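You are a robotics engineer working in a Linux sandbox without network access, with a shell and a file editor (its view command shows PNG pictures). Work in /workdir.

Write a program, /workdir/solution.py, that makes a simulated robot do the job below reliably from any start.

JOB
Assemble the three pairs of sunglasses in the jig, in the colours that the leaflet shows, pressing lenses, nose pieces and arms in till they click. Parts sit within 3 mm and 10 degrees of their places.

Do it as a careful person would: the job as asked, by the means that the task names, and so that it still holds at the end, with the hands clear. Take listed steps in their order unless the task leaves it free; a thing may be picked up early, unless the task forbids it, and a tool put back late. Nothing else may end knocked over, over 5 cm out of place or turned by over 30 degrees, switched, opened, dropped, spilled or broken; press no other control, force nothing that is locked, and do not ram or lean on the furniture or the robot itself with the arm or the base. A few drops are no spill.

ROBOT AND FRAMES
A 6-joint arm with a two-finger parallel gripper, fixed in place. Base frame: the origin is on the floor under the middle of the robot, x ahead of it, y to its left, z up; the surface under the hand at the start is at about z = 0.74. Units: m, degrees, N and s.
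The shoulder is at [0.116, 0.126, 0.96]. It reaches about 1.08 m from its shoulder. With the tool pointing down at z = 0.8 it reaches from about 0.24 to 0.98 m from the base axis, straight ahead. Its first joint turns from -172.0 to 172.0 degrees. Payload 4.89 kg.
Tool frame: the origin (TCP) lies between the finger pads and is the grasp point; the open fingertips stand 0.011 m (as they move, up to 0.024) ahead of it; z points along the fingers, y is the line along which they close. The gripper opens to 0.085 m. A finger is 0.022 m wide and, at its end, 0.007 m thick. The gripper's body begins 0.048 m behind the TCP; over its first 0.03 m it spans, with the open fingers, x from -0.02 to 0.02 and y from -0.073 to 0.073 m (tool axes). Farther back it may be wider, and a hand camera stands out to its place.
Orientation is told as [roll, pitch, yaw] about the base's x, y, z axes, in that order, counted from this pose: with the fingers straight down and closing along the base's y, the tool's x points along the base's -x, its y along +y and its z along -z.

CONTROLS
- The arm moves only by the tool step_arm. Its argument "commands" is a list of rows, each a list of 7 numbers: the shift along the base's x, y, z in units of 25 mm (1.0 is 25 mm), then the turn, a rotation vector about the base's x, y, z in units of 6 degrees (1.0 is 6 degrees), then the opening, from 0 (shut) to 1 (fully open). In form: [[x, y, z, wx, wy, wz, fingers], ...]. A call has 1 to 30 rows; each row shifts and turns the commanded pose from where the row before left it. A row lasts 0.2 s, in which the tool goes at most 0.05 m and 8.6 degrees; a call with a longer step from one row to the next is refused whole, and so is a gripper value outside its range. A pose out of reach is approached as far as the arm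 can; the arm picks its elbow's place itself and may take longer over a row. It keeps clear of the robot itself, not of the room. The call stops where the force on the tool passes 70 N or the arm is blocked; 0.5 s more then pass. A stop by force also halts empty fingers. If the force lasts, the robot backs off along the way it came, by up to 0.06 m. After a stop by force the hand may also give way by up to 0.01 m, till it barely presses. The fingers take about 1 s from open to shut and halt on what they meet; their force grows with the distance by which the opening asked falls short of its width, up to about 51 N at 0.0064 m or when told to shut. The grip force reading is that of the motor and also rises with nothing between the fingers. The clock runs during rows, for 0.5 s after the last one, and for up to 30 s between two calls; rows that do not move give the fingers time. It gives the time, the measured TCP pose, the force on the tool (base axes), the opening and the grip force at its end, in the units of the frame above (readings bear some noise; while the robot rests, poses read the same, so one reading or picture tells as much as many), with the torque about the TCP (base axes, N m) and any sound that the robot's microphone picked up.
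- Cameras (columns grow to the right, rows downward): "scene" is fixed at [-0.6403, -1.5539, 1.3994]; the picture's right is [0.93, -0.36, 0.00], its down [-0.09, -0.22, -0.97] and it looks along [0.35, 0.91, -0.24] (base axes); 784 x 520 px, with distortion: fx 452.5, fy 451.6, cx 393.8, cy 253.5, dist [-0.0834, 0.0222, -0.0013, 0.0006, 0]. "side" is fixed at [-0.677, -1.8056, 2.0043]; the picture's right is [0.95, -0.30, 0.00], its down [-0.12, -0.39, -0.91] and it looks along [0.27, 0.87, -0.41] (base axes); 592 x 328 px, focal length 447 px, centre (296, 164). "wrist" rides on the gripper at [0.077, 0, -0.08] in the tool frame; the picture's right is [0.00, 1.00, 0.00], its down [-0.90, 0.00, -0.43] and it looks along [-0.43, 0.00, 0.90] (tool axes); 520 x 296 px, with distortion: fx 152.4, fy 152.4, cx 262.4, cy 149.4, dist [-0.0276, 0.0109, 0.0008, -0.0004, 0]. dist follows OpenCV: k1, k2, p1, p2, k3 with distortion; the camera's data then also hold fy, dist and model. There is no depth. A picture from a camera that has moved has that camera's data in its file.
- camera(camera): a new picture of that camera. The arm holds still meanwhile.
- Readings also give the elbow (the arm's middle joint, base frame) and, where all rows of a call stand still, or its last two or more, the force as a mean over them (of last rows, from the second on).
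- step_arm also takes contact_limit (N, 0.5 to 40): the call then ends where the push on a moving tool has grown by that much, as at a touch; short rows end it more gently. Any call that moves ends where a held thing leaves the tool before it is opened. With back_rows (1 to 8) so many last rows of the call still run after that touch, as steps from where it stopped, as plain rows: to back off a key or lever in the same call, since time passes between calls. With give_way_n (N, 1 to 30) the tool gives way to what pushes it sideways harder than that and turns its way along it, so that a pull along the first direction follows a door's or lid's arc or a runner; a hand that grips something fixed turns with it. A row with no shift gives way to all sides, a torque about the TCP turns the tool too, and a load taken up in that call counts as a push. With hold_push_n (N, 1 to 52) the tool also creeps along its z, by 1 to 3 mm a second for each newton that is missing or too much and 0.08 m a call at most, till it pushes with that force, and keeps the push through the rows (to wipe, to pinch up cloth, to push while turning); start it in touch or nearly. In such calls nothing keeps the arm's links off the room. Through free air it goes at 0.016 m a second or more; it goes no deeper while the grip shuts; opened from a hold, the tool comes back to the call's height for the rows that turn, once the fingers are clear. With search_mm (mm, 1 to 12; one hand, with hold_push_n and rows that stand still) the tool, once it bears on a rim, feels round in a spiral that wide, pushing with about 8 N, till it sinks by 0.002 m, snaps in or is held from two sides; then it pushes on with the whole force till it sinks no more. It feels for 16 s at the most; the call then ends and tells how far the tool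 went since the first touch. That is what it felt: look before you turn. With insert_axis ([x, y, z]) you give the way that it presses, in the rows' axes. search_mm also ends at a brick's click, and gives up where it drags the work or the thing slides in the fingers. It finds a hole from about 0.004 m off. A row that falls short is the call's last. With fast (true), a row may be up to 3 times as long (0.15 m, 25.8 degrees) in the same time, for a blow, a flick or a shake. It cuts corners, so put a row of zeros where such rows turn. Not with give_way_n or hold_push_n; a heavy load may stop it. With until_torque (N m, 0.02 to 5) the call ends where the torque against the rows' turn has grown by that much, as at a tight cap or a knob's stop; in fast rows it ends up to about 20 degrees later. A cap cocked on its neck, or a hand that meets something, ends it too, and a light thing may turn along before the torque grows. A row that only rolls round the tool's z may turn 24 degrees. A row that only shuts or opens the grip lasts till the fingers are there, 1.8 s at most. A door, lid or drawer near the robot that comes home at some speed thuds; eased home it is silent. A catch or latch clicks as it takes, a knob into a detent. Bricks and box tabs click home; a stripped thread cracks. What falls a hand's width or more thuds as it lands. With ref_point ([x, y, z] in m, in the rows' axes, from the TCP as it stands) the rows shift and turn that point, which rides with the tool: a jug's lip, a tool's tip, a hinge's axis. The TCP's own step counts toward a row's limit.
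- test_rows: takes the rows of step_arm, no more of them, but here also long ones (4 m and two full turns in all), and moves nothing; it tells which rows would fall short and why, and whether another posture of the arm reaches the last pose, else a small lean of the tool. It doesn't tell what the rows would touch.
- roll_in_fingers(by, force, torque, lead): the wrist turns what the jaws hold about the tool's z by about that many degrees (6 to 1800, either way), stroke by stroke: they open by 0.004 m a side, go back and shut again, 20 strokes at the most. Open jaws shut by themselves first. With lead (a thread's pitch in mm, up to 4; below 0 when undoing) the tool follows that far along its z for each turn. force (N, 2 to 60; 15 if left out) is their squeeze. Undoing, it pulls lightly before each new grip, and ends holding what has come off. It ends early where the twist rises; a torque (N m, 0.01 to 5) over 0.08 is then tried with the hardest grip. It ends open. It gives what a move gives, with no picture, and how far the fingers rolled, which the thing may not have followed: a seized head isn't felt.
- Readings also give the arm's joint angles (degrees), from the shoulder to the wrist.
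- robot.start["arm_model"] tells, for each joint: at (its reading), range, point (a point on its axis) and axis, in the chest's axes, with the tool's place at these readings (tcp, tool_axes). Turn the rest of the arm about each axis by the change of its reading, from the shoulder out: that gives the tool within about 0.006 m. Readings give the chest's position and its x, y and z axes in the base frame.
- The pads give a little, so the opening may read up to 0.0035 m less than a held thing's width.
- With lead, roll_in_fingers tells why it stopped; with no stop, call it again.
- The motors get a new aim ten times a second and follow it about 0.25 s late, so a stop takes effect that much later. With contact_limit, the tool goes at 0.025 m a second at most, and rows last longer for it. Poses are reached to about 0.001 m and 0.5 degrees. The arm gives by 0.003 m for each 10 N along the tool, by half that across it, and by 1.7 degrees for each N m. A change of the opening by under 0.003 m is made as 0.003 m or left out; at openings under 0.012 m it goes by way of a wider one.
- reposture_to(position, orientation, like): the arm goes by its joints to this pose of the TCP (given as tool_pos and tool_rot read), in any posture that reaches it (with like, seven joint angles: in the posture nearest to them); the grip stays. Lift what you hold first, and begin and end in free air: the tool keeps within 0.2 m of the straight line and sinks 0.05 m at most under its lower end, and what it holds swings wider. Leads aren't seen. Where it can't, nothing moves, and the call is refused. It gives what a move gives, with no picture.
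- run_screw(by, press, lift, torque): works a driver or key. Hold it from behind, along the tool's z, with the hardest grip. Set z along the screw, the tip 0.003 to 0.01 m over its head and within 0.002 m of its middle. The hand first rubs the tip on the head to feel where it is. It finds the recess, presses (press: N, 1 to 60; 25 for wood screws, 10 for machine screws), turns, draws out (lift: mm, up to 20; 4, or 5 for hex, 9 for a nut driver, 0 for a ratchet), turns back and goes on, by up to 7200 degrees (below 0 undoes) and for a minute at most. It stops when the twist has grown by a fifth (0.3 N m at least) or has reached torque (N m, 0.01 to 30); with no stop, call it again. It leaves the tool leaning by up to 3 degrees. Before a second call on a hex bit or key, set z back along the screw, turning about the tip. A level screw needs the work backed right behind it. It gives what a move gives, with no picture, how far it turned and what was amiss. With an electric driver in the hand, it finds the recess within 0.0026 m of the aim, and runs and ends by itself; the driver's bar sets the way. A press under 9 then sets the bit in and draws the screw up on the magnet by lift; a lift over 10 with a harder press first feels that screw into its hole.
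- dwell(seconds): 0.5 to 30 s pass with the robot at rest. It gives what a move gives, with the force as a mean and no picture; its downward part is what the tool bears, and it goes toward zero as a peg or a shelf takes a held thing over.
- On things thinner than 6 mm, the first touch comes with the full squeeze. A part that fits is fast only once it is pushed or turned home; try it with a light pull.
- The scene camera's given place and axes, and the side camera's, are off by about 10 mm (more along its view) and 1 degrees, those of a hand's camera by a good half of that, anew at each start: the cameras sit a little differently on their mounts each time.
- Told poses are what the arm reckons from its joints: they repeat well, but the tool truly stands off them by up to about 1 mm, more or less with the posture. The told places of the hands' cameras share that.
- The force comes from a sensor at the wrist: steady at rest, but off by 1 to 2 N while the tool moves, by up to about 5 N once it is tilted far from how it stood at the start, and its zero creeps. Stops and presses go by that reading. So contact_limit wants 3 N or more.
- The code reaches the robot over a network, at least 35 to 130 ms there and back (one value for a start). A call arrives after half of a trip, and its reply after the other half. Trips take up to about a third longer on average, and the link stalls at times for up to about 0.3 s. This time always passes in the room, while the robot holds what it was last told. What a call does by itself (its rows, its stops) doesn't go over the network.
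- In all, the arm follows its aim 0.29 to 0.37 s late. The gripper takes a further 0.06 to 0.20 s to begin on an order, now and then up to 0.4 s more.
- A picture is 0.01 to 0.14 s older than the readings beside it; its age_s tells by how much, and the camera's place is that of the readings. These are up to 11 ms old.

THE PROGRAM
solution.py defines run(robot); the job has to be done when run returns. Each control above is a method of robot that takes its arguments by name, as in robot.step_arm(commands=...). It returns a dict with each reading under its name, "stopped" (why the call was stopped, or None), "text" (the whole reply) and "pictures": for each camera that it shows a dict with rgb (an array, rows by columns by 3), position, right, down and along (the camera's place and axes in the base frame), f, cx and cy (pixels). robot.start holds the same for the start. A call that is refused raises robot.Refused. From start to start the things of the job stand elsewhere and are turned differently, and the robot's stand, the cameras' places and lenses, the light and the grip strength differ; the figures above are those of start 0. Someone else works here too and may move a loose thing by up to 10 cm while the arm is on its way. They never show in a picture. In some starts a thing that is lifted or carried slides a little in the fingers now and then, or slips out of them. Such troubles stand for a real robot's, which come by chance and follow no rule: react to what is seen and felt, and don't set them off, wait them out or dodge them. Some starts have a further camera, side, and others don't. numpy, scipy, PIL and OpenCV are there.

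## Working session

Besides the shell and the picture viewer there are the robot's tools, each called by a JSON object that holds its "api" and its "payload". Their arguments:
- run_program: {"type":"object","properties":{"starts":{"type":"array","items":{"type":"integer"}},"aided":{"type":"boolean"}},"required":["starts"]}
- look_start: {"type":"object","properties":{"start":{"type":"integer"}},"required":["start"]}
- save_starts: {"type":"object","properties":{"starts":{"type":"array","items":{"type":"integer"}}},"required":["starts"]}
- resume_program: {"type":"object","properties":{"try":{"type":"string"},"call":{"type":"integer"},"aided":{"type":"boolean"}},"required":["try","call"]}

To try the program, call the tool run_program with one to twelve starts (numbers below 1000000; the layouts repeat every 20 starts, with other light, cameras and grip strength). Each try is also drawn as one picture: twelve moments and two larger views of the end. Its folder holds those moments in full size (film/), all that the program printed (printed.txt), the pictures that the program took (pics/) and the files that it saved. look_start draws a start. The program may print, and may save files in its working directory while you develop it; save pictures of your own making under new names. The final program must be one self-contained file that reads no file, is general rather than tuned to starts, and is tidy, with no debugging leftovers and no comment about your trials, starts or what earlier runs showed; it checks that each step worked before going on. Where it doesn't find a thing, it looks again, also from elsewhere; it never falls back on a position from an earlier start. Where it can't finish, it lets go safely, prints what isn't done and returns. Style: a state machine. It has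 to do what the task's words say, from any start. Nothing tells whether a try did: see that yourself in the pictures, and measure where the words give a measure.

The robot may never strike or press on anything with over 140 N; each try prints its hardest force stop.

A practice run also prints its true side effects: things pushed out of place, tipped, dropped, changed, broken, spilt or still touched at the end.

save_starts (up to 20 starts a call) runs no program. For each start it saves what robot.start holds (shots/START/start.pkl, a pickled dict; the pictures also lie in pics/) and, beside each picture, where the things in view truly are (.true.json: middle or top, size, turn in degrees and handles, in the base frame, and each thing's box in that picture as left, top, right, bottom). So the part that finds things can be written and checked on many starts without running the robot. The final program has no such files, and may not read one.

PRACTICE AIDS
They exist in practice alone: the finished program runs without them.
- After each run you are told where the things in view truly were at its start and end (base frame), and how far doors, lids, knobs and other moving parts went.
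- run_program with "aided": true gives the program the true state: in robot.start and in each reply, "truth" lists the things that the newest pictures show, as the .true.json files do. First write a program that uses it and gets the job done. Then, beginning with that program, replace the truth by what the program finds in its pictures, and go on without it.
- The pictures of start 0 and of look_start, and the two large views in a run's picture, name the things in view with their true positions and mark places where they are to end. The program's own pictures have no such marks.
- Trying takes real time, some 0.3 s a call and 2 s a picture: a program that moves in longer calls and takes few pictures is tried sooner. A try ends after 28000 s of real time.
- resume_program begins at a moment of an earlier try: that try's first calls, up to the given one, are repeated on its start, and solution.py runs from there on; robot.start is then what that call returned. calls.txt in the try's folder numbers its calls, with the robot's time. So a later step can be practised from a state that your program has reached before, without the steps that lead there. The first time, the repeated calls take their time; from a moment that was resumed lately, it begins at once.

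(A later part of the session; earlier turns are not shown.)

```bash
cd /workdir; cat src/25_fixtures.py src/27_leaflet.py src/30_hand.py
```

```text
# ---------------------------------------------------------------- the jig and the camera's mount

def sight_jig(view, table):
    ahead = shift(view.tool[0, 3] + 80, view.tool[1, 3], table)
    plates = [fit(PLATE, guess, [view], AFLOAT).pose
              for guess in leading(search(PLATE, view, ahead, (280, 280), 4.0, range(-90, 90, 3)), 4)]
    return best_fit(LOCATORS, [plate @ turn(z=yaw) for plate in plates for yaw in (0, 180)],
                    [view], AFLOAT, (2, 1.5))


def sight_fixture(solid, views, jig):
    """The lens board or the rack; they stand in a row with the jig, to its right."""
    found = search(solid, views[-1], jig @ shift(y=-320), (70, 170), 3.0, range(-9, 10, 3))
    return best_fit(solid, leading(found, 4), views)


def sight_leaflet(views, jig):
    """The leaflet leans back on its stand, somewhere behind the jig."""
    found = [seen for x in range(120, 480, 14) for yaw in range(-32, 33, 4)
             for seen in search(LEAFLET, views[-1], jig @ shift(x) @ turn(z=yaw) @ ON_STAND,
                                (0, 240), 6.0, [0])]
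    return best_fit(LEAFLET, leading(found, 5), views)


def left_edge(view, jig):
    """The y up to which the hand may go: where the table's colour ends, a wall may begin."""
    strips = [apply(jig, [[x, y, 0] for x in range(-150, 50, 5)]) for y in range(200, 900, 10)]
    colours = unit(np.array([colour_at(strip, [view]) for strip in strips]))
    alike = np.linalg.norm(colours - np.median(colours[:20], axis=0), axis=1) < 0.07
    return strips[np.flatnonzero(alike).max(initial=20)][:, 1].min() - 10


def calibrate(views, jig):
    """Finds the camera's true place on the hand, and the jig's, whose height has been felt."""
    sightings = []
    for view in views:
        found = [seen for z in (-8, 0, 8)
                 for seen in search(LOCATORS, view, shift(z=z) @ jig, (30, 30), 2.0, [0])]
        sightings.append(best_fit(LOCATORS, leading(found, 2), [view], AFLOAT))
    shown = [(view, seen.pose) for view, seen in zip(views, sightings) if seen.quality > 0.4]
    if len(shown) < len(views) - 1:
        raise Setback("the jig doesn't show clearly")
    values = np.zeros(12)
    for scale in (50, 50, 1, 0.8):
        traces = [Trace(view, LOCATORS.edges_from(apply(inverse(pose), view.pose[:3, 3])), pose, 1.5)
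                  for view, pose in shown]

        def misses(numbers):
            return np.concatenate([
                trace.misses(moved(jig, numbers[6:]), moved(trace.view.told, numbers[:6]))
                for trace in traces])

        values = robust_solve(misses, np.concatenate([trace.strength for trace in traces]),
                              values, (20, 20, 20, 3, 3, 3) + LEVEL, scale)
        correction, found = moved(np.eye(4), values[:6]), moved(jig, values[6:])
        if scale <= 1:
            shown = [(view.correct(correction), found) for view in views]
    if fit(LOCATORS, found, views, LEVEL, (1.5,)).quality < 0.5:
        raise Setback("the pictures of the jig don't agree")
    return correction, found
# ---------------------------------------------------------------- reading the leaflet

# The drawing of the finished job: the jig's outline, and the step from one pair to the next.
DRAWN_JIG = Solid([(np.array([[41.1, 6.4], [14.8, -54.9], [11.6, -54.5], [-51.9, -5.4],
                              [-25.9, 56.2], [-22.3, 56.5]]), 0.2)], 2.0, floor=-0.2, crisp_top=True)
DRAWING_ON_PAGE, DRAWN_STEP = shift(-82, 25), np.array([21.2, -16.4, 0])
DRAWN_LENS = np.linspace([-17.5, 33.0, 0], [-21.0, 25.5, 0], 12)
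DRAWN_ARM = np.linspace([-7.0, 38.1, 0], [12.0, 38.1, 0], 20)
BLANK_PAPER = DRAWN_ARM + [6, 10, 0]


def named_once_each(colours, palette):
    """Shares out a palette's names among as many colours, whatever the light they are seen in."""
    brightness = np.exp(np.log(np.add(colours, 1e-3)).mean() - np.log(list(palette.values())).mean())
    (gap, names), (next_gap, _), *_ = sorted(
        (sum(colour_gap(colour / brightness, palette[name]) for colour, name in zip(colours, order)), order)
        for order in itertools.permutations(palette))
    if next_gap < gap + 0.1:
        raise Setback("the leaflet's colours can't be told apart")
    return names


def read_colours(leaflet, view):
    """The colours of plastic and lenses for each pair, from the near nest to the far one."""
    found = search(DRAWN_JIG, view, leaflet @ DRAWING_ON_PAGE, (50, 50), 1.5, range(-6, 7, 3))
    seen = best_fit(DRAWN_JIG, leading(found, 3), [view], (10, 10, 10, 2, 2, 2), WIDE)
    if seen.quality < 0.5:
        raise Setback("the leaflet's drawing is not to be seen")
    plastics, tints = [], []
    for nest in range(len(NESTS)):
        paper, arm, lens = (colour_at(apply(seen.pose, points + nest * DRAWN_STEP), [view], 50)
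                            for points in (BLANK_PAPER, DRAWN_ARM, DRAWN_LENS))
        plastics.append(arm / paper)
        tints.append(lens / paper)
    return list(zip(named_once_each(plastics, PLASTICS), named_once_each(tints, TINTS)))
# ---------------------------------------------------------------- the hand

FULL_OPENING = 85.0
ROW_SHIFT, ROW_TURN, ROWS_PER_CALL = 25.0, 6.0, 30


class Hand:
    """Moves the gripper and keeps what it last felt and heard."""

    def __init__(self, robot):
        self.robot, self.clicked = robot, False
        self.mount, self.correction = None, np.eye(4)       # of the camera, once calibrated
        self.read(robot.start)
        self.aim, self.asked = self.pose, min(self.opening, FULL_OPENING)
        model = robot.start["arm_model"]
        joints, axes = 1000 * np.array(model["point"]), np.array(model["axis"])
        self.pivot = joints[0] + 1000 * np.array(robot.start["chest position"])
        self.sidestep = (joints[5] - joints[0]) @ axes[1]
        self.span = np.linalg.norm(np.cross(joints[[3, 4]] - joints[[1, 3]], axes[1]), axis=1).sum()
        self.knuckle = abs((joints[6] - joints[5]) @ axes[5])
        self.neck = (1000 * np.array(model["tcp"]) - joints[5]) @ axes[6]

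    def read(self, reply):
        roll, pitch, yaw = reply["tool_rot"]
        self.pose = (shift(*1000 * np.array(reply["tool_pos"]))
                     @ turn(z=yaw) @ turn(y=pitch) @ turn(x=roll) @ turn(y=180))
        self.force = np.array(reply["force"], float)
        self.opening, self.squeeze = 1000 * reply["opening"], reply["finger_force"]
        self.stopped = reply["stopped"]
        self.clicked |= bool(re.search("heard:.*(snap|click)", reply["text"]))

    def posture(self, pose):
        """The angles of the first and last joint at a pose, and how far the arm has to stretch."""
        x, y, _ = wrist = apply(pose, [0, 0, -self.neck]) - self.pivot
        heading = np.arctan2(y, x) - np.arcsin(min(1, self.sidestep / np.hypot(x, y)))
        across = np.array([-np.sin(heading), np.cos(heading), 0])
        outward = unit(np.cross(pose[:3, 2], across))
        roll = np.arctan2(outward @ pose[:3, 1], -outward @ pose[:3, 0])
        stretch = np.linalg.norm(np.cross(wrist - self.knuckle * outward, across))
        return np.degrees(heading), np.degrees(roll), stretch

    def wrist_roll(self, pose):
        return self.posture(pose)[1]

    def reaches(self, pose):
        """Whether the arm can take a pose, with a little to spare."""
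        _, roll, stretch = self.posture(pose)
        return abs(roll) < 171 and 0.25 * self.span < stretch < self.span - 8 and pose[2, 2] < -0.4

    def drawn_in(self, pose):
        """The pose, brought as much nearer as the arm's length calls for."""
        for _ in range(40):
            if self.posture(pose)[2] > self.span - 6:
                pose = shift(*5 * unit(self.pivot[:2] - pose[:2, 3])) @ pose
        return pose

    def path(self, start, goal, stride):
        """Poses along a straight line, turning the way round that the wrist can follow."""
        ends = []
        for pose in (start, goal):
            lean = unit(np.cross([0, 0, -1], pose[:3, 2])) * tilt_of(pose)
            heading, roll, _ = self.posture(pose)
            yaw = heading - roll + wrapped(yaw_of(turn(*-lean) @ pose) - heading + roll)
            ends.append(np.r_[place_of(pose), lean, yaw])
        way, swing = np.linalg.norm(ends[1][:3] - ends[0][:3]), np.linalg.norm(ends[1][3:] - ends[0][3:])
        return [shift(*step[:3]) @ turn(*step[3:6]) @ downward(0, 0, 0, step[6])
                for step in np.linspace(*ends, int(max(way / stride, swing / 6.5)) + 2)]

    def rows_along(self, poses):
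        return [np.r_[(after - before)[:3, 3] / ROW_SHIFT, turn_between(before, after) / ROW_TURN,
                      self.asked / FULL_OPENING].tolist() for before, after in zip(poses, poses[1:])]

    def move(self, goal, stride=40.0, **options):
        """Goes straight to a pose, and tells whether nothing stopped it."""
        rows, start = self.rows_along(self.path(self.aim, goal, stride)), self.aim
        for first in range(0, len(rows), ROWS_PER_CALL):
            self.read(self.robot.step_arm(commands=rows[first:first + ROWS_PER_CALL], **options))
            if self.stopped:
                way = unit((goal - start)[:3, 3])
                on_line = shift(*way * ((self.pose - start)[:3, 3] @ way)) @ start
                self.aim = on_line if "row's line" in self.stopped else self.pose
                return False
        self.aim = goal
        return True

    def glide(self, goal, stride=40.0):
        """A move through free air, after which the aim is known to lie close to the reading."""
        if not self.move(goal, stride):
            raise Setback(f"a move was stopped: {self.stopped}")
        place = place_of(self.pose) + (self.aim - self.pose)[:3, 3].clip(-0.8, 0.8)
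        self.aim = placed(turn(*turn_between(self.pose, self.aim).clip(-0.4, 0.4)) @ self.pose, place)

    def lift(self, height):
        self.glide(shift(z=height) @ self.aim, 15.0)

    def back_off(self, height):
        """Rises off something that the hand has pressed on or run into."""
        goal = shift(z=height) @ self.aim
        if not self.move(goal, 8.0):
            self.move(goal, 8.0)

    def feel(self, way, limit=3.5):
        """Moves gently by a vector, and tells whether it touched something."""
        return not self.move(shift(*way) @ self.aim, max(1.0, np.linalg.norm(way) / 25),
                             contact_limit=limit)

    def feel_round(self):
        """Feels for the hole on whose edge the held part stands, and lets the part sink in."""
        self.read(self.robot.step_arm(commands=self.rows_along(6 * [self.aim]), hold_push_n=9,
                                      search_mm=4, insert_axis=[0, 0, -1]))
        self.aim = self.pose

    def push(self, force, depth, twists=()):
        """Pushes straight down, up to a force or depth, and twists, until it clicks; then eases off."""
        start, rest, zero = self.pose, self.aim, self.force
        for _ in range(40):
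            load, sunk = self.force - zero, start[2, 3] - self.pose[2, 3]
            if self.clicked or load[2] > force or sunk > depth:
                break
            relief = (0.6 * (start - self.pose)[:2, 3] + 0.15 * load[:2]).clip(-1, 1)
            if not self.move(shift(*relief, -min(2.0, force / 6)) @ self.aim):
                break
        for twisted in [self.aim @ turn(z=angle) for angle in twists]:
            if not self.clicked and not self.stopped:
                self.move(twisted)
        self.move(at_height(rest, self.pose[2, 3]))

    def holds(self, width):
        return self.squeeze > 8 and -3.0 < self.opening - width < 2.5

    def grip(self, opening):
        self.asked = float(np.clip(opening, 0, FULL_OPENING))
        self.move(self.aim)

    def view(self):
        picture = self.robot.camera(camera="wrist")["pictures"]["wrist"]
        return View(picture, self.pose, self.opening, self.correction)
```

```bash
cd /workdir; cat src/40_kinds.py src/50_bench.py
```

```text
# ---------------------------------------------------------------- the four kinds of part

@dataclass
class Grip:
    tool: np.ndarray        # the tool's pose in the part's axes
    width: float
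    opening: float          # on the way in
    cost: float
    direct: bool = True     # otherwise the part has to be set down and gripped anew
    grounded: bool = False  # the fingertips go down onto what the part lies on


def pinch(point, yaw, pitch, width, along=0.0):
    """The tool pose whose fingertips end at a point, so far along their width."""
    return downward(*point, yaw, pitch) @ shift(-along, 0, -fingertip_reach(width))


def sine(angle):
    return np.sin(np.radians(abs(angle)))


def is_level(pose):
    return tilt_of(pose) < 0.8


def is_standing(pose):
    return pose[2, 1] > 0.9


def is_on_edge(pose):
    return abs(pose[2, 0]) > 0.7


class Kind:
    """How a kind of part is found, gripped and fitted."""

    palette = PLASTICS
    unlit_share = 30            # the percentage of it that is likely to be free of glints
    symmetries = (0,)
    rolls = (0,)                # the ways up in which it can lie, as turns about its y
    mistakes = ()               # changes of its pose that leave its outline much the same
    spread = LEVEL
    least_quality = 0.68
    squeeze = 20.0              # how far the fingers are told to close beyond its width
    lift = 28.0
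    detent = 0.0                # how far over its seat it rests until it is pressed in
    top, straddle = 0.0, 0.0    # the height at which it is pressed, and the opening for that
    bulge = 0.0                 # how far its underside stands out beyond its edges
    store_looks = ((210, 0, 15),)       # a look is the camera's distance, a yaw and a pitch

    def store(self, bench):
        """The middle of the place where parts of this kind are kept."""
        return apply(bench.jig, [0, 200, 0])

    def close_looks(self, pose):
        return (150, 0, -5), (160, -90, -8), (155, -60, 20)

    def rests(self, bench, part):
        """Where a part that is awkward to grip can be set down; one on edge is made to tip over."""
        lie = np.eye(4)
        if is_on_edge(part.pose):
            lie = shift(z=12) @ turn(y=-48 * np.sign(part.pose[2, 0]))
        return [bench.jig @ shift(x, y) @ turn(z=yaw) @ lie @ shift(*-self.solid.middle[:2])
                for x in (-100, 20) for y in (220, 320, 420) for yaw in range(0, 360, 90)]

    def edge_grips(self, pose, ys):
        """Grips across the two faces of a part that stands on its edge."""
        width = self.solid.face - self.solid.floor
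        for (rank, y), yaw in itertools.product(enumerate(ys), (90, -90)):
            upright = shift(0, y, self.solid.middle[2]) @ turn(y=90 * np.sign(pose[2, 0]))
            yield Grip(upright @ pinch((0, 0, -1), yaw, 0, width), width, width + 14, rank, False, True)

    def guesses(self, bench, view, spot, span):
        """Likely poses of parts that lie on the table or on what stands there."""
        guesses = []
        for roll, height in itertools.product(self.rolls, (PLATE_TOP / 2, POST_TOP)):
            plane = shift(*spot[:2], bench.table + height)
            found = []
            for pose in leading(search(self.solid, view, plane, (span, span), *self.raster, roll), 12):
                middle, resting = apply(pose, self.solid.middle), bench.settled(self, pose)
                ray, rise = place_of(view.pose) - middle, (apply(resting, self.solid.middle) - middle)[2]
                if -12 < rise < 22:
                    found.append(bench.settled(self, shift(*ray * rise / ray[2]) @ pose))
            guesses += found[:9 // len(self.rolls) + 1]
        return guesses

    def sightings(self, bench, views, guesses):
        """A tilt shows poorly, so a part lies as guessed unless another slant fits clearly better."""
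        found = [fit(self.solid, guess, views, self.spread, CLOSE) for guess in guesses]
        if len(views) == 1:
            return found
        slanted = [fit(self.solid, guess, views, LOOSE) for guess in guesses]
        for count in (3, 1, 1):
            slanted += [fit(self.solid, pose @ mistake, views, LOOSE, WIDE)
                        for pose in leading(slanted, count) for mistake in self.mistakes]
        for seen in slanted:
            edge = apply(seen.pose, self.solid.points)
            if -5 < min(edge[:, 2] - bench.ground(self, edge)) < 7 and not is_standing(seen.pose):
                found.append(Sighting(seen.pose, seen.quality - 0.08))
        return found

    def sight_held(self, view, pose):
        return fit(self.solid, pose, [view], self.in_hand, WIDE, view.fingertips())


class Frame(Kind):
    """Held by the peg on its bridge, and laid between the locators."""

    name, solid, raster = "frame", FRAME, (2.0, range(0, 360, 6))
    seats = [np.eye(4)]
    in_hand = (3, 1, 0.1, 0.3, 0.3, 10)

    def guesses(self, bench, view, spot, span):
        return [guess @ turn(z=yaw) for guess in super().guesses(bench, view, spot, span)
                for yaw in (0, 180)]

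    def grips(self, pose):
        for pitch, yaw in itertools.product((0, -12, -18, -24), range(0, 360, 15)):
            point = (0, PEG_Y, RIM_TOP + 1.0 + 5 * sine(pitch))
            yield Grip(pinch(point, yaw, pitch, PEG_WIDTH, 6 * bool(pitch)), PEG_WIDTH, 14, -pitch,
                       is_level(pose))


class Lens(Kind):
    """Held by its edges, let into its rim and pressed in with the fingertips."""

    name, solid, raster = "lens", LENS, (1.5, range(0, 180, 10))
    seats = [shift(side * RIM_X, 0, LENS_SEAT) for side in SIDES]
    palette, unlit_share, symmetries = TINTS, 15, (0, 180)
    store_looks = (160, -90, -8), (165, -90, 20)
    in_hand = (3, 0, 0, 0, 0, 0)
    squeeze, detent, top, straddle = 4.0, 1.2, LENS_OVER, 22.0
    bulge, least_quality = LENS_UNDER - LENS_EDGE / 2, 0.6

    # The planes in which it can lean on a post.
    LEANS = [turn(z=way) @ shift(12) @ turn(y=tilt) @ shift(out, 0, LENS_UNDER)
             for way in range(0, 360, 30) for tilt, out in ((34, 3), (24, 16))]

    def store(self, bench):
        return apply(bench.board, [0, 0, POST_TOP])

    def rests(self, bench, part):
        return [post @ shift(z=LENS_UNDER) @ turn(z=90) for post in bench.posts()]

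    def guesses(self, bench, view, spot, span):
        guesses = super().guesses(bench, view, spot, span)
        for post in bench.posts():
            if apart(post, shift(*spot)) < span + 20:
                guesses += leading([seen for lean in self.LEANS for seen in
                                    search(LENS, view, post @ lean, (10, 8), *self.raster)], 6)
        return guesses

    def sight_held(self, view, pose):
        """It is taken to be turned as it was picked up, unless another turn fits clearly better."""
        seen = super().sight_held(view, pose)
        turned = fit(LENS, pose, [view], (3, 1, 0.15, 0.2, 3, 5), WIDE, view.fingertips())
        clearly = np.linalg.norm(turn_between(pose, turned.pose)) > 4
        return turned if clearly and turned.quality > seen.quality + 0.1 else seen

    def overhang(self, pose):
        """The spot of a lens that overhangs its seat most, and the heading of its edge there."""
        edge = apply(pose, LENS.points)[:, :2]
        size = np.linalg.norm(2 * edge / [LENS_LONG, LENS_SHORT], LENS_POWER, axis=1)
        most = np.argmax(np.linalg.norm(edge, axis=1) * (1 - 1 / size))
        x, y, _ = LENS.directions[most]
        return LENS.points[most] * [1, 1, 0] - [2 * y, -2 * x, 0], np.degrees(np.arctan2(-x, y))

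    def grips(self, pose):
        for yaw, pitch, along, (depth, shallow), gap in itertools.product(
                (0, 180, 90, -90), (0, 10, -10, 20, -20, 30, -30), (0, 4, -4, 7, -7),
                ((4.0, 0), (3.0, 1.5), (0.5, 12)), (7, 4.5)):
            width = LENS_LONG if yaw % 180 else LENS_SHORT
            grounded = depth < LENS_UNDER
            direct = is_level(pose) and width == LENS_SHORT and pitch == 0
            if not (grounded and (pitch or tilt_of(pose) > 14)):
                yield Grip(pinch((0, 0, -depth), yaw, pitch, width, along), width, width + gap,
                           shallow + 6 * (not direct) + abs(pitch) / 20 + (along / 4.5) ** 2
                           + (7 - gap) / 2, direct, grounded)


class Nose(Kind):
    """Held across its pads and pressed onto the peg."""

    name, solid, raster = "nose piece", NOSE, (1.2, range(0, 360, 12))
    seats = [shift(0, PEG_Y, RIM_TOP)]
    palette = {}
    spread = (20, 20, 0.3, 0.3, 0.3, 20)
    rolls = 0, 90
    in_hand = (3, 1, 0.15, 0.2, 0.5, 1)
    detent, top = 2.2, NOSE_HIGH

    def grips(self, pose):
        if is_on_edge(pose):
            yield from self.edge_grips(pose, [-4])
            return
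        for pitch, yaw, gap, along in itertools.product((0, -12, -22), (90, -90), (11, 5), (0, 6, -6)):
            point = (0, -4, max(2.8, 1.0 + (11 - along) * sine(pitch)))
            yield Grip(pinch(point, yaw, pitch, NOSE_WIDTH, along), NOSE_WIDTH, NOSE_WIDTH + gap,
                       point[2] - pitch + (11 - gap) / 3 + abs(along) / 2, is_level(pose) and not pitch)


class Arm(Kind):
    """Drawn from the rack by its bend and pressed into its socket.

    One that has fallen is laid across two lens posts, taken from there at a slant and racked again.
    """

    name, solid, raster = "arm", ARM, (2.0, range(0, 360, 3))
    seats = [shift(side * SOCKET_X, SOCKET_Y, SOCKET_FLOOR) @ UPRIGHT for side in SIDES]
    rolls = 0, 180
    mistakes = [shift(y=y) for y in (-14, -7, 7, 14)] + [
        end @ turn(y=roll) for end in (np.eye(4), shift(y=ARM_LONG) @ turn(z=180)) for roll in (0, 90, 180, 270)]
    store_looks = (210, -70, 0), (210, -110, 0)
    lift, detent = 50.0, 2.5

    def store(self, bench):
        return apply(bench.rack, [0, 0, 110])

    def close_looks(self, pose):
        return self.store_looks if is_standing(pose) else np.add(super().close_looks(pose), (30, 0, 0))

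    def rests(self, bench, part):
        if is_on_edge(part.pose):
            return super().rests(bench, part)
        across = [bench.board @ shift(24, y, POST_TOP + ARM_THICK / 2) @ turn(z=90)
                  @ turn(y=180 * (part.pose[2, 2] < 0)) for y in POST_ROWS]
        there = any(abs(pose - part.pose)[:3, :3].max() < 0.3 and apart(pose, part.pose) < 15
                    for pose in across)
        return bench.slots() if there else across

    def guesses(self, bench, view, spot, span):
        racked = [slot @ shift(y=17) @ turn(x, 0, z) @ shift(y=-17) for x in (-3, 0, 3) for z in (-2, 2)
                  for slot in bench.slots() if apart(slot, shift(*spot)) < span + 20]
        if spot[2] > bench.table + RACK_TOP + 15:
            return racked
        return racked + super().guesses(bench, view, spot, span)

    def sightings(self, bench, views, guesses):
        racked = [fit(RACKED_ARM, guess, views, (0.3, 0.3, 0, 2, 2, 2), CLOSE)
                  for guess in guesses if is_standing(guess)]
        lying = super().sightings(bench, views, [guess for guess in guesses if not is_standing(guess)])
        return racked + [Sighting(seen.pose, seen.quality - 0.15 * self.is_border(seen.pose, views))
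                         for seen in lying]

    def is_border(self, pose, views):
        """Whether a supposed arm parts two unlike surfaces, as the rim of a table does."""
        spine, gaps = apply(pose, [(0, y, 0) for y in range(10, 100, 5)]), []
        for view in views:
            across = 11 * unit(np.cross(spine - place_of(view.pose), pose[:3, 1]))
            gaps += map(colour_gap, *(view.colours(view.project(spine + side * across)) for side in SIDES))
        return np.percentile(gaps, 25) > 0.15

    def sight_held(self, view, pose):
        """Its sides tell how it leans one way; seen edge-on, only its shoulder tells the other."""
        eye = apply(inverse(pose), place_of(view.pose))
        edge_on = abs(eye[0]) > abs(eye[2])
        seen = fit(ARM, pose, [view], (0, 0.5, 0, 1, 0, not edge_on), CLOSE, view.fingertips())
        end = fit(SHOULDERS[int(eye[0] > 0)], seen.pose, [view], (0, 0, 0, 0, 10, 0), WIDE,
                  view.fingertips())
        return Sighting(end.pose if edge_on and end.quality > 0.5 else seen.pose, seen.quality)

    def grips(self, pose):
        if is_standing(pose):
            for yaw, pitch in itertools.product((90, -90), (0, 12, -12, 24, -24)):
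                tool = inverse(UPRIGHT) @ pinch((0, -2, 105), yaw, pitch, ARM_THICK) @ shift(z=10)
                yield Grip(tool, ARM_THICK, 17, 3.0 * (yaw < 0) + abs(pitch) / 4)
            return
        if is_on_edge(pose):
            yield from self.edge_grips(pose, (62, 48, 76, 34, 90, 20))
            return
        face = turn(y=180 * (pose[2, 2] < 0))
        for y, pitch in itertools.product((66, 60), (45, 38, 52)):
            yield Grip(face @ pinch((0, y, -5), 90, pitch, 9), 9, 22, abs(pitch - 45) / 7, False)
        for y, yaw, gap in itertools.product((62, 48, 76, 34, 90, 20), (90, -90), (14, 6)):
            width = np.interp(y, (8.5, 100), (12, 7.2))
            yield Grip(face @ pinch((0, y, -1), yaw, 0, width), width, width + gap,
                       abs(y - 62) / 7 + (14 - gap) / 2, False, True)


FRAMES, LENSES, NOSES, ARMS = KINDS = Frame(), Lens(), Nose(), Arm()
# ---------------------------------------------------------------- the bench

SEARCH_LOOKS = (240, -60, 0), (210, 0, 15)
SWINGS = (0, 80, -40)       # each new look at a thing comes from another side
WRIST_BOXES = [(-46, 46, -46, 46, -290, -75), (20, 108, -38, 38, -135, -58)]    # wrist, camera


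def swung(looks, attempt):
    return np.add(looks, (0, SWINGS[attempt % len(SWINGS)], 0))


@dataclass(eq=False)
class Part:
    kind: Kind
    shade: np.ndarray       # the darkest that it has looked, since glints only brighten it
    pose: np.ndarray
    quality: float
    fitted: bool = False

    def colour(self):
        return colour_name(self.shade, self.kind.palette)

    def middle(self):
        return apply(self.pose, self.kind.solid.middle)

    def overlaps(self, other):
        body = apply(inverse(other.pose) @ self.pose, self.kind.solid.body)
        inside = (other.kind.solid.height_at(body[:, :2]) > 0) & (abs(body[:, 2]) < 6)
        return inside.mean() > 0.2 or np.linalg.norm(other.middle() - self.middle()) < 22


class Bench:
    """What is known to be on the table, and how the hand gets about and looks at it."""

    def __init__(self, hand):
        self.hand, self.parts, self.table, self.left_edge = hand, [], TABLE_ABOUT, np.inf
        self.jig = self.board = self.rack = self.leaflet = self.grey = None
        self.lenience = 0.0     # how much less clearly than usual a part may show

    def posts(self):
        return [self.board @ post for post in POSTS]

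    def slots(self):
        return [self.rack @ slot for slot in SLOTS]

    def blocks(self):
        return [(PLATE, self.jig), (BOARD, self.board), (RACK, self.rack)]

    def fixtures(self):
        return self.blocks() + [(LOCATORS, self.jig)] + [(POST, post) for post in self.posts()]

    def ground(self, kind, points):
        """The level of whatever a part of this kind could lie on at these points."""
        level = np.full(len(points), self.table)
        for solid, pose in self.fixtures() + [
                (part.kind.solid, part.pose) for part in self.parts
                if is_level(part.pose) and (part.fitted or part.kind is not kind)]:
            height = solid.height_at(apply(inverse(pose), points)[:, :2])
            level = np.maximum(level, (height > 0) * (pose[2, 3] + solid.floor + height))
        return level

    def settled(self, kind, pose):
        """How a part comes to rest, straight over or under a pose."""
        solid = kind.solid
        skin = np.vstack([solid.points, solid.body * [1, 1, 0] + [0, 0, solid.floor - kind.bulge]])
        skin, middle = apply(pose, skin[::1 + len(skin) // 400]), apply(pose, solid.body.mean(0))
        rise, *slope = linprog([1, 0, 0], -np.c_[np.ones(len(skin)), (skin - middle)[:, :2]],
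                               skin[:, 2] - self.ground(kind, skin),
                               bounds=[(None, None)] + 2 * [(-0.6, 0.6)]).x
        tilt = turn(*np.degrees(np.arctan([slope[1], -slope[0]])))
        return shift(z=rise) @ shift(*middle) @ tilt @ shift(*-middle) @ pose

    def vacant(self, part, pose):
        """Whether a part could lie at a pose without coming near another."""
        body = apply(pose, part.kind.solid.body)[:, :2]
        return all(cdist(body, apply(other.pose, other.kind.solid.body)[:, :2]).min() > 6
                   for other in self.parts if other is not part)

    def obstacles(self, but):
        """All that is in the way; the hand goes among the racked arms only to take one."""
        return (self.fixtures() + [(STAND, self.leaflet)]
                + [(part.kind.solid, part.pose) for part in self.parts if part is not but]
                + [(FULL_RACK, self.rack)] * (but is None))

    def clear(self, tool, opening, margin, but=None, load=()):
        """Whether the hand at this pose, with the boxes of its load, touches nothing."""
        boxes = np.sort(np.reshape(hand_boxes(opening) + WRIST_BOXES + list(load), (-1, 3, 2)))
        boxes = boxes + [-margin, margin]
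        corners = apply(tool, box_corners(boxes).reshape(-1, 3))
        if corners[:, 2].min() < self.table or corners[:, 1].max() > self.left_edge:
            return False
        for solid, pose in self.obstacles(but):
            if apart(pose, tool) < solid.radius + 220:
                edges = apply(inverse(tool) @ pose, solid.points)[:, None]
                if (solid.contains(apply(inverse(pose), corners)).any()
                        or ((edges > boxes[..., 0]) & (edges < boxes[..., 1])).all(2).any()):
                    return False
        return True

    def travel(self, goal, part=None, held=None):
        """Goes up, across and down to a pose, as low as is clear for the hand and its part."""
        hand, load = self.hand, []
        if part:
            points = apply(held, part.kind.solid.points)
            load = [np.c_[points.min(0), points.max(0)].ravel()]
        lowest = max(hand.aim[2, 3], goal[2, 3])
        for height in np.arange(lowest, lowest + 400, 12):
            way = hand.path(*(hand.drawn_in(at_height(end, height)) for end in (hand.aim, goal)), 15.0)
            if all(self.clear(pose, opening, 6.0, part, load)
                   for pose in way for opening in {round(hand.opening), round(hand.asked)}):
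                break
        else:
            raise NoRoom("there is no clear way")
        for pose in (way[0], way[-1]):
            if height > min(hand.aim[2, 3], goal[2, 3]) and abs(pose - hand.aim).max() > 0.02:
                hand.glide(pose)
        hand.glide(goal)

    def view_of(self, spot, distance, yaw, pitch):
        """Takes a picture of a spot, from as near to the wished-for pose as there is room."""
        self.hand.asked = FULL_OPENING
        changes = sorted(itertools.product(range(0, 200, 20), (0, -40, 40, -90, 90), (0, -15, -30, -50)),
                         key=lambda change: change[0] + abs(change[1]) - 1.5 * change[2])
        for further, swing, nod in changes:
            tool = (downward(*spot, yaw + swing, pitch + nod)
                    @ shift(*-apply(self.hand.mount, [0, 0, distance + further])))
            if self.clear(tool, FULL_OPENING, 14.0) and self.hand.reaches(tool):
                self.travel(tool)
                return self.hand.view()
        raise NoRoom("there is no room to look")

    def parts_in(self, views, kind, spot, span, least, guesses=()):
        """The parts of a kind that show at least so clearly around a spot."""
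        if kind is ARMS:        # any long edge looks much like one
            for view, (solid, pose) in itertools.product(views, self.blocks()):
                view.discount(apply(pose, solid.points))
        sightings = kind.sightings(self, views, [*guesses, *kind.guesses(self, views[-1], spot, span)])
        parts = []
        for seen in sorted(sightings, key=lambda seen: -seen.quality):
            if seen.quality < least:
                break
            shade = min((colour_at(apply(seen.pose, kind.solid.body), [view], kind.unlit_share)
                         for view in views), key=sum) / self.grey
            part = Part(kind, shade, seen.pose, seen.quality)
            if ((kind is not LENSES or colour_gap(shade, TINTS[part.colour()]) < 0.5)
                    and not any(map(part.overlaps, parts))):
                parts.append(part)
        return parts

    def look_for(self, kind, spot, span, looks, doubt=0.0, earlier=()):
        """Looks around a spot, and notes and returns the parts that were not known."""
        views = [self.view_of(spot, *look) for look in looks]
        parts = self.parts_in(views, kind, spot, span, kind.least_quality - self.lenience - doubt,
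                              [part.pose for part in earlier])
        for part, known in itertools.product(parts, self.loose(kind)):
            if (np.linalg.norm(part.middle() - known.middle()) < 7
                    and min(part.quality, known.quality) > kind.least_quality):
                part.shade = known.shade = min(part.shade, known.shade, key=sum)
        self.forget(earlier)
        new = [part for part in parts
               if not any(part.overlaps(known) for known in self.parts if known.kind is kind)]
        self.parts += new
        return new

    def look_again(self, part, attempt):
        """Replaces what is known of a loose part by what close looks show."""
        looks = swung(part.kind.close_looks(part.pose), attempt)
        return self.look_for(part.kind, part.middle(), 24, looks, earlier=[part])

    def rounds(self, kind, near):
        """The spots and looks of a search of the whole table, beginning where the part may be."""
        store = kind.store(self)
        spots = [apply(self.jig, [x, y, 0]) for x in (-150, 20, 190, 310) for y in range(-500, 700, 180)]
        spots = [spot for spot in spots if spot[1] < self.left_edge
                 and not STAND.contains(apply(inverse(self.leaflet), spot + [-60, 0, 5]))]
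        quick = ([(near, SEARCH_LOOKS)] * (near is not None)
                 + [(store, swung(kind.store_looks, attempt)) for attempt in range(len(SWINGS))]
                 + [(spot, SEARCH_LOOKS[1:]) for spot in spots])
        thorough = [(spot, SEARCH_LOOKS) for spot in spots]
        start = store if near is None else near
        return [stop for stops in (quick, thorough)
                for stop in sorted(stops, key=lambda stop: np.linalg.norm(stop[0] - start))]

    def seek(self, kind, enough, attempt=0, near=None):
        """Searches until enough(parts of this kind), checking doubtful finds from close by."""
        for spot, looks in self.rounds(kind, near):
            with contextlib.suppress(NoRoom):
                for part in self.look_for(kind, spot, 130, swung(looks, attempt), doubt=0.08):
                    if near is not None or len(looks) == 1 or part.quality < kind.least_quality + 0.05:
                        self.look_again(part, attempt)
            if enough(self.loose(kind)):
                return True
        return False

    def loose(self, kind):
        return [part for part in self.parts if part.kind is kind and not part.fitted]

    def forget(self, parts):
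        self.parts = [part for part in self.parts if part not in parts]
```

```bash
cd /workdir; cat src/60_machine.py
```

```text
# ---------------------------------------------------------------- the state machine

TRIES = 16                  # for each part, and for getting ready
SEARCHES = 3
NUDGES = 12
PRESS_FORCE = 54.0
HOVER = 14.0
INSPECTION_LOOKS = (260, 0, -5), (260, -70, -5)


@dataclass(eq=False)
class Task:
    kind: Kind
    colour: str
    nest: int
    seat: np.ndarray        # in the axes of the frame
    tries: int = 0
    vain_searches: int = 0
    put_off: int = 0
    nudges: int = 0
    fitted: Part = None
    done: bool = False

    def __str__(self):
        return f"{self.colour} {self.kind.name} of pair {self.nest + 1}".strip()

    def candidates(self, parts):
        return [part for part in parts
                if not part.fitted and (part.kind, part.colour()) == (self.kind, self.colour)]


class Assembly:
    """Each state is a method that does one step, checks it and returns the next state.

    survey -> calibrate -> take_stock -> read_leaflet -> choose
    choose -> find -> plan -> pick -> gauge -> align -> set_in -> (press) -> check -> choose
    choose -> inspect -> finish; a Setback leads to recover.
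    """

    def __init__(self, robot):
        self.robot, self.hand = robot, Hand(robot)
        self.bench = Bench(self.hand)
        self.tasks, self.frames, self.false_starts = [], {}, 0
        self.task = self.part = self.grip = self.held = self.seat = self.rest = self.lost_at = None
        self.stuck = False

    def run(self):
        state = self.survey
        while state:
            try:
                state = state()
            except (Setback, self.robot.Refused) as trouble:
                print(f"{self.task or state.__name__}: {trouble}")
                state = self.finish if state == self.recover else self.recover

    # ---- getting ready

    def survey(self):
        """Finds the jig from high above, with the camera's mount as it is told."""
        hand, bench = self.hand, self.bench
        hand.asked, height = FULL_OPENING, bench.table + 280 + 15 * self.false_starts
        hand.glide(at_height(hand.aim, height))
        for x, y in itertools.product((560, 680), (-50, -300, 200)):
            hand.glide(downward(x, y, height))
            seen = sight_jig(hand.view(), bench.table)
            if seen.quality > 0.5:
                bench.jig = at_height(seen.pose, bench.table)
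                return self.calibrate
        raise Setback("the jig is not to be seen")

    def calibrate(self):
        """Views the empty jig from all sides and feels its height."""
        hand, bench, views = self.hand, self.bench, []
        hand.glide(at_height(bench.jig @ downward(-40, 0, 0), hand.aim[2, 3]))
        for x, z, yaw, pitch in ((-70, 90, -150, 0), (-20, 80, -90, 0), (-40, 90, 0, -25),
                                 (-40, 110, 0, 20), (-70, 90, 125, 0), (-20, 80, 75, 0),
                                 (-40, 70, 0, 0)):
            hand.glide(bench.jig @ downward(x, 0, z, yaw, pitch))
            views.append(hand.view())
        hand.grip(0)
        hand.glide(bench.jig @ pinch((-42, 0, PLATE_TOP + 12), 0, 0, 0))
        if not hand.feel([0, 0, -24]):
            raise Setback("the jig was not felt")
        bench.table = hand.pose[2, 3] - fingertip_reach(0) - PLATE_TOP
        hand.lift(50)
        hand.correction, bench.jig = calibrate(views, at_height(bench.jig, bench.table))
        hand.mount = inverse(views[-1].tool) @ views[-1].pose
        bench.grey = colour_at(apply(bench.jig, PLATE.body), views)
        return self.take_stock

    def take_stock(self):
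        """Finds the leaflet, the table's edge, the rack, the lens board and all the parts."""
        hand, bench, views = self.hand, self.bench, []
        hand.asked = FULL_OPENING
        for pose in ((-40, -40, 220, 0, -45), (-10, 60, 200, -15, -40), (-60, 380, 250),
                     (-45, -200, 250), (-45, -300, 250)):
            hand.glide(bench.jig @ shift(-10 * self.false_starts) @ downward(*pose))
            views.append(hand.view())
        seen = [sight_leaflet(views[1::-1], bench.jig), sight_fixture(BOARD, views[3:], bench.jig),
                sight_fixture(RACK, views[3:], bench.jig)]
        if min(sighting.quality for sighting in seen) < 0.45:
            raise Setback("the leaflet, the lens board or the rack is not to be seen")
        bench.leaflet, bench.board, bench.rack = (sighting.pose for sighting in seen)
        bench.left_edge = left_edge(views[2], bench.jig)
        for kind in (ARMS, LENSES, FRAMES, NOSES):
            bench.seek(kind, lambda parts: len(parts) >= len(NESTS) * len(kind.seats))
        return self.read_leaflet

    def read_leaflet(self):
        """Reads each pair's colours, and lists the work in the leaflet's order."""
        bench = self.bench
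        view = bench.view_of(apply(bench.leaflet @ DRAWING_ON_PAGE, [15, 0, 0]),
                             125 + 8 * self.false_starts, yaw_of(bench.leaflet), -35)
        colours = read_colours(bench.leaflet, view)
        self.tasks = [Task(kind, next((name for name in colours[nest] if name in kind.palette), ""),
                           nest, seat)
                      for kind in KINDS for nest in reversed(range(len(NESTS))) for seat in kind.seats]
        return self.choose

    # ---- one part

    def open_tasks(self):
        return [task for task in self.tasks if not task.done and task.tries < TRIES
                and task.vain_searches < SEARCHES and (task.kind is FRAMES or task.nest in self.frames)]

    def supplied(self, task, parts):
        """Whether there are parts for a task and for all that are like it."""
        like = [other for other in self.open_tasks() if (other.kind, other.colour) == (task.kind, task.colour)]
        return len(task.candidates(parts)) >= len(like)

    def rank(self, part):
        """What has fallen onto the jig is taken first; the rack is emptied from its near end."""
        if is_standing(part.pose):
            return part.pose[0, 3] + 1000 * (part.quality < part.kind.least_quality)
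        body = apply(inverse(self.bench.jig) @ part.pose, part.kind.solid.body)
        return tilt_of(part.pose) / 100 - part.quality - PLATE.height_at(body[:, :2]).max()

    def choose(self):
        """Takes the kinds in their order; a part for which there was no room waits for its like."""
        tasks, parts = self.open_tasks(), self.bench.parts
        if not tasks:
            return self.inspect
        self.task = min(tasks, key=lambda task: (
            KINDS.index(task.kind), self.supplied(task, parts), -task.vain_searches, task.put_off,
            min(map(self.rank, task.candidates(parts)), default=0)))
        self.bench.lenience = 0.06 * self.task.vain_searches
        return self.locate if self.supplied(self.task, parts) else self.search

    def search(self):
        """Looks for a part that is missing. Failing that, all of its kind are looked for anew."""
        bench, task = self.bench, self.task
        if not bench.seek(task.kind, lambda parts: self.supplied(task, parts),
                          task.vain_searches, self.lost_at):
            print(f"{task}: it is not to be found")
            task.vain_searches += 1
            bench.forget([part for part in bench.loose(task.kind) if not is_standing(part.pose)])
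        return self.choose

    def locate(self):
        """Looks closely at the handiest part."""
        likely = min(self.task.candidates(self.bench.parts), key=self.rank)
        self.lost_at = likely.middle()
        seen = self.task.candidates(self.bench.look_again(likely, self.task.tries))
        if not seen:
            raise Setback("it is no longer where it was")
        self.part = min(seen, key=self.rank)
        return self.plan

    def frame_pose(self):
        frame = self.frames.get(self.task.nest)
        return frame.pose if frame else self.bench.jig @ NESTS[self.task.nest]

    def plan(self):
        """Chooses the best grip for which there is room, both here and where the part goes."""
        hand, bench, part = self.hand, self.bench, self.part
        bench.forget([self.task.fitted])
        rests = [rest for rest in part.kind.rests(bench, part) if bench.vacant(part, rest)]
        options = []
        for grip, yaw in itertools.product(part.kind.grips(part.pose), part.kind.symmetries):
            for goal in [self.frame_pose() @ self.task.seat] if grip.direct else rests:
                ends = part.pose @ grip.tool, goal @ turn(z=yaw) @ grip.tool
                awkward = sum((hand.wrist_roll(end) / 120) ** 2 + tilt_of(end) / 15 for end in ends)
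                options.append((grip.cost + awkward, grip, goal, yaw, ends))
        for _, grip, goal, yaw, (take, leave) in sorted(options, key=lambda option: option[0]):
            lowest = take @ shift(z=-1.0 * grip.grounded)
            if (bench.clear(lowest, grip.opening, 0.6, part) and bench.clear(lowest, grip.width, 0.3, part)
                    and bench.clear(take @ shift(z=-25), grip.opening, 5.0, part)
                    and bench.clear(shift(z=HOVER) @ leave, grip.opening, 6.0, part)
                    and all(map(hand.reaches, (take, shift(z=part.kind.lift) @ take, leave)))):
                self.grip, self.seat, self.rest = grip, self.task.seat @ turn(z=yaw), goal @ turn(z=yaw)
                return self.pick
        return self.put_off

    def put_off(self):
        """There is no room to grip the part: makes sure of what is in the way, and turns to others."""
        print(f"{self.task}: there is no room to grip it")
        self.task.put_off += 1
        self.task.tries += 1
        self.part.quality /= 2
        for other in list(self.bench.parts):
            if (other is not self.part and not other.fitted
                    and min(apart(other.pose, self.part.pose), apart(other.pose, self.frame_pose())) < 90):
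                self.bench.look_again(other, self.task.put_off)
        return self.choose

    def pick(self):
        hand, part, grip = self.hand, self.part, self.grip
        self.lost_at = part.middle()
        hand.asked = max(grip.opening + 16, 30)
        self.bench.travel(part.pose @ grip.tool @ shift(z=-part.kind.lift))
        seen = fit(part.kind.solid, part.pose, [hand.view()], STEADY, CLOSE)
        if seen.quality < 0.55 * part.quality:
            raise Setback("it is no longer where it was")
        part.pose = seen.pose
        take = part.pose @ grip.tool
        hand.asked = grip.opening
        hand.glide(take @ shift(z=14 - part.kind.lift))
        touched = hand.feel((take @ shift(z=4.0 * grip.grounded) - hand.aim)[:3, 3], 4.0)
        if touched and (inverse(take) @ hand.pose)[2, 3] < -1.8:
            raise Setback("the fingers met something on the way in")
        hand.grip(grip.width - part.kind.squeeze)
        if not hand.holds(grip.width):
            raise Setback("the fingers missed it")
        held = inverse(hand.pose) @ part.pose
        self.held, self.stuck = shift(y=-(held @ grip.tool)[1, 3]) @ held, False
        hand.lift(part.kind.lift)
        return self.gauge

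    def carry(self, goal):
        """Brings the held part to a pose."""
        self.bench.travel(goal @ inverse(self.held), self.part, self.held)
        if not self.hand.holds(self.grip.width):
            raise Setback("it slipped out of the fingers")

    def gauge(self):
        """Measures how the part sits in the fingers; how far an arm hangs down is felt."""
        hand, bench, kind = self.hand, self.bench, self.part.kind
        if not self.grip.direct:
            return self.set_aside
        if kind is LENSES:
            return self.align
        if kind is ARMS:
            self.carry(placed(self.rest, apply(bench.jig, [-70, -127, 18])))
            if not hand.feel([0, 0, -30], 3.0):
                raise Setback("its end was not felt")
            self.held = inverse(hand.pose) @ at_height(hand.pose @ self.held, bench.table)
            hand.lift(20)
        seen = kind.sight_held(hand.view(), hand.pose @ self.held)
        if seen.quality < 0.3:
            raise Setback("it is not to be seen in the fingers")
        self.held = inverse(hand.pose) @ seen.pose
        return self.align

    def set_aside(self):
        """Puts a part that was awkward to grip where it can be gripped squarely."""
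        hand, kind = self.hand, self.part.kind
        self.carry(shift(z=kind.lift - 8) @ self.rest)
        if is_standing(self.rest):
            view = hand.view()
            self.held = inverse(hand.pose) @ kind.sight_held(view, hand.pose @ self.held).pose
            rack = fit(RACK, self.bench.rack, [view], (1, 1, 0, 0, 0, 0.2), FINE).pose
            self.carry(shift(z=kind.lift - 10) @ rack @ inverse(self.bench.rack) @ self.rest)
        hand.feel([0, 0, -kind.lift], 3.0)
        for _ in range(4 * is_standing(self.rest)):
            if (hand.pose @ self.held - self.rest)[2, 3] > 8:
                hand.feel_round()
        if (hand.pose @ self.held - self.rest)[2, 3] > 8:
            raise Setback("it can't be set down")
        self.let_go()
        self.part.pose, self.part.quality = self.rest, 1.0
        self.task.tries += 1
        return self.choose

    def let_go(self):
        self.part.pose, self.held = self.hand.pose @ self.held, None
        self.lost_at = self.part.middle()
        self.hand.grip(max(self.grip.width + 6, 14))
        self.hand.lift(self.part.kind.lift)

    def plainest(self, view):
        """The view in which the part shows best over the jig: for a lens, that of its tint."""
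        if self.part.kind is not LENSES:
            return view
        grey, frame = self.bench.grey, self.frames[self.task.nest]
        return view.tinted(grey * TINTS[self.part.colour()], [grey, grey * PLASTICS[frame.colour()]])

    def align(self):
        """Holds the part over its seat, and measures both in one picture."""
        hand, kind, frame = self.hand, self.part.kind, self.frames.get(self.task.nest)
        self.carry(shift(z=HOVER + 4 * (kind is ARMS)) @ self.frame_pose() @ self.seat)
        view = hand.view()
        if kind in (FRAMES, LENSES):
            seen = kind.sight_held(self.plainest(view), hand.pose @ self.held)
            self.held = inverse(hand.pose) @ seen.pose
        view.cover(apply(hand.pose @ self.held, kind.solid.points))
        if frame:
            below = fit(FRAME, frame.pose, [view], LEVEL, CLOSE)
            frame.pose = below.pose
        else:
            below = fit(LOCATORS, self.bench.jig, [view], (1, 1, 0, 0, 0, 0.2), FINE)
            self.bench.jig = below.pose
        if below.quality < 0.3:
            raise Setback("its seat is not to be seen")
        return self.set_in

    def set_in(self):
        """Lowers the part until it touches, trying beside that spot while it doesn't go in."""
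        hand, kind = self.hand, self.part.kind
        goal, hand.clicked = self.frame_pose() @ self.seat, False
        beside = [(0, 0, 0)] * (7 if kind is LENSES else 2)
        if kind is not LENSES:
            beside += [apply(turn(z=angle), [radius, 0, 0])
                       for radius in (1.3, 2.6) for angle in (0, 180, 60, 240, 120, 300)]
        hand.glide(at_height(goal @ inverse(self.held), hand.aim[2, 3] - 4))
        for attempt, offset in enumerate(beside):
            if attempt:
                across = (shift(*offset) @ goal - hand.pose @ self.held)[:2, 3]
                hand.lift(3)
                hand.glide(shift(*0.6 * across) @ hand.aim)
            if not hand.feel([0, 0, -24], 3.0):
                raise Setback("its seat was not felt")
            if kind is not LENSES:
                hand.push(5, 12)
            miss = (hand.pose @ self.held - goal)[:3, 3]
            if (np.linalg.norm(miss[:2]) < 0.45 + 0.08 * attempt if kind is LENSES
                    else hand.clicked or miss[2] < kind.detent + 1.5):
                break
        else:
            raise Setback("it doesn't go into its seat")
        if kind is LENSES:
            frame, plate = self.frames[self.task.nest], self.bench.table + PLATE_TOP
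            felt = hand.pose[2, 3] - fingertip_reach(hand.opening) - RIM_TOP
            frame.pose = at_height(frame.pose, np.clip(felt, plate - 0.7, plate + 0.7))
        elif kind is not FRAMES:
            hand.push(PRESS_FORCE, 6)
        if kind is ARMS and not hand.clicked:
            raise Setback("it didn't click")
        self.let_go()
        return self.check if hand.clicked or kind is FRAMES else self.review

    def review(self):
        """Sees how the part has come to lie, for it may be pressed only if it lies in its seat."""
        hand, part, kind = self.hand, self.part, self.part.kind
        raised = shift(z=kind.detent) @ self.frame_pose() @ self.seat
        hand.asked = 60
        hand.glide(raised @ self.grip.tool @ shift(z=-30))
        view = self.plainest(hand.view())
        guesses = [raised] + leading(search(kind.solid, view, raised, (25, 25), *kind.raster), 2)
        seen = best_fit(kind.solid, guesses, [view], LEVEL, WIDE)
        askew = wrapped(yaw_of(seen.pose) - yaw_of(raised), 360 / len(kind.symmetries))
        part.pose = placed(raised @ turn(z=askew), place_of(seen.pose))
        if apart(part.pose, raised) < 3 and abs(askew) < 10 and not self.stuck:
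            return self.press
        if kind is not LENSES or seen.quality < 0.3 or self.task.nudges >= NUDGES:
            raise Setback("it doesn't lie in its seat")
        return self.nudge

    def nudge(self):
        """Draws a lens home by the edge that overhangs its rim, or turns it under two fingertips."""
        hand, pose, goal = self.hand, self.part.pose, self.frame_pose() @ self.seat
        self.task.nudges, self.stuck = self.task.nudges + 1, False
        spot, outward = LENSES.overhang(inverse(goal) @ pose)
        way = (apply(goal, spot) - apply(pose, spot)) * [1, 1, 0]
        ways = [(pose @ pinch(spot + [0, 0, 8], outward + yaw, 10 * side, 0, -11 * side), 0,
                 shift(*way + 1.5 * unit(way))) for yaw, side in ((0, 1), (180, -1))]
        ways += [(pose @ pinch((0, 0, 8), yaw, 0, LENSES.straddle), LENSES.straddle,
                  at_height(goal, pose[2, 3]) @ inverse(pose)) for yaw in (90, -90)]
        if (abs(wrapped(yaw_of(pose) - yaw_of(goal))) > 3 * apart(pose, goal)) != (self.task.nudges % 3 == 0):
            ways.reverse()
        for onto, opening, stroke in ways:
            if (self.bench.clear(onto, opening, 0.3, self.part)
                    and hand.reaches(onto) and hand.reaches(stroke @ onto)
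                    and abs(hand.wrist_roll(stroke @ onto) - hand.wrist_roll(onto)) < 180):
                hand.grip(opening)
                hand.glide(shift(z=10) @ onto)
                hand.feel([0, 0, -22], 3.0)
                hand.move(shift(z=-1.6) @ hand.aim)
                hand.move(stroke @ hand.aim, 1.5)
                hand.back_off(14)
                break
        return self.review

    def press(self):
        """Presses the part with the fingertips till it clicks, unless it is felt to lie too high."""
        hand, kind = self.hand, self.part.kind
        onto = min((self.frame_pose() @ self.seat @ pinch((0, 0, kind.top), yaw, 0, kind.straddle)
                    for yaw in (90, -90)), key=lambda pose: abs(hand.wrist_roll(pose)))
        hand.grip(kind.straddle)
        hand.glide(shift(z=18) @ onto)
        hand.feel([0, 0, -22], 3.0)
        if (hand.pose - onto)[2, 3] < kind.detent + 1.5:
            hand.push(min(PRESS_FORCE, 36 + 6 * self.task.nudges), 5, (3, 6, 0, -3, -6, -10, 10))
        hand.back_off(20)
        self.stuck = not hand.clicked
        return self.review if self.stuck else self.check

    def check(self):
        """A part that has clicked is home; a frame, which doesn't click, has to be seen in its nest."""
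        task, part, pose = self.task, self.part, self.frame_pose() @ self.seat
        if part.kind is FRAMES:
            self.hand.grip(50)
            seen = fit(FRAME, pose, [self.hand.view()], STEADY, FINE)
            if seen.quality < 0.4 or apart(seen.pose, pose) > 2:
                raise Setback("it doesn't lie in its nest")
            self.frames[task.nest], pose = part, seen.pose
        part.pose, part.fitted, task.fitted, task.done = pose, True, part, True
        self.lost_at = None
        return self.choose

    # ---- setbacks and the end

    def recover(self):
        """Gets the hand free, and goes on with the part if it is still held."""
        hand = self.hand
        if self.task is None:
            self.false_starts += 1
            hand.back_off(30)
            return self.survey if self.false_starts < TRIES and not self.tasks else self.finish
        self.task.tries += 1
        if self.held is not None and hand.holds(self.grip.width):
            hand.back_off(HOVER)
            return self.gauge if self.task.tries < TRIES else self.put_back
        if self.held is not None:
            self.lost_at = place_of(at_height(hand.pose, self.bench.table))
            self.bench.forget([self.part])
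            self.held = None
        hand.grip(hand.opening + 6)
        hand.back_off(30)
        return self.choose

    def put_back(self):
        """Gives up on the held part, and sets it down where it was taken or else straight below."""
        with contextlib.suppress(Setback):
            self.carry(shift(z=self.part.kind.lift) @ self.part.pose)
        self.hand.feel([0, 0, self.bench.table - self.hand.pose[2, 3]])
        self.let_go()
        return self.choose

    def inspect(self):
        """Looks the finished pairs over, and goes back for any part that is not in its place."""
        self.task, bench = None, self.bench
        views = [bench.view_of(apply(bench.jig, [0, 0, 40]), *look) for look in INSPECTION_LOOKS]
        for task in self.tasks:
            if task.done and max(fit(task.kind.solid, task.fitted.pose, [view], STEADY, FINE).quality
                                 for view in views) < 0.3:
                print(f"{task}: it is not in its place")
                task.done, task.tries = False, task.tries + 1
        return self.choose if self.open_tasks() else self.finish

    def finish(self):
        self.hand.back_off(max(0, self.bench.table + 280 - self.hand.pose[2, 3]))
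        undone = [str(task) for task in self.tasks if not task.done]
        if self.tasks and not undone:
            print("All three pairs are assembled.")
        else:
            print("Not done:", ", ".join(undone) or "the whole job")


def run(robot):
    Assembly(robot).run()
```

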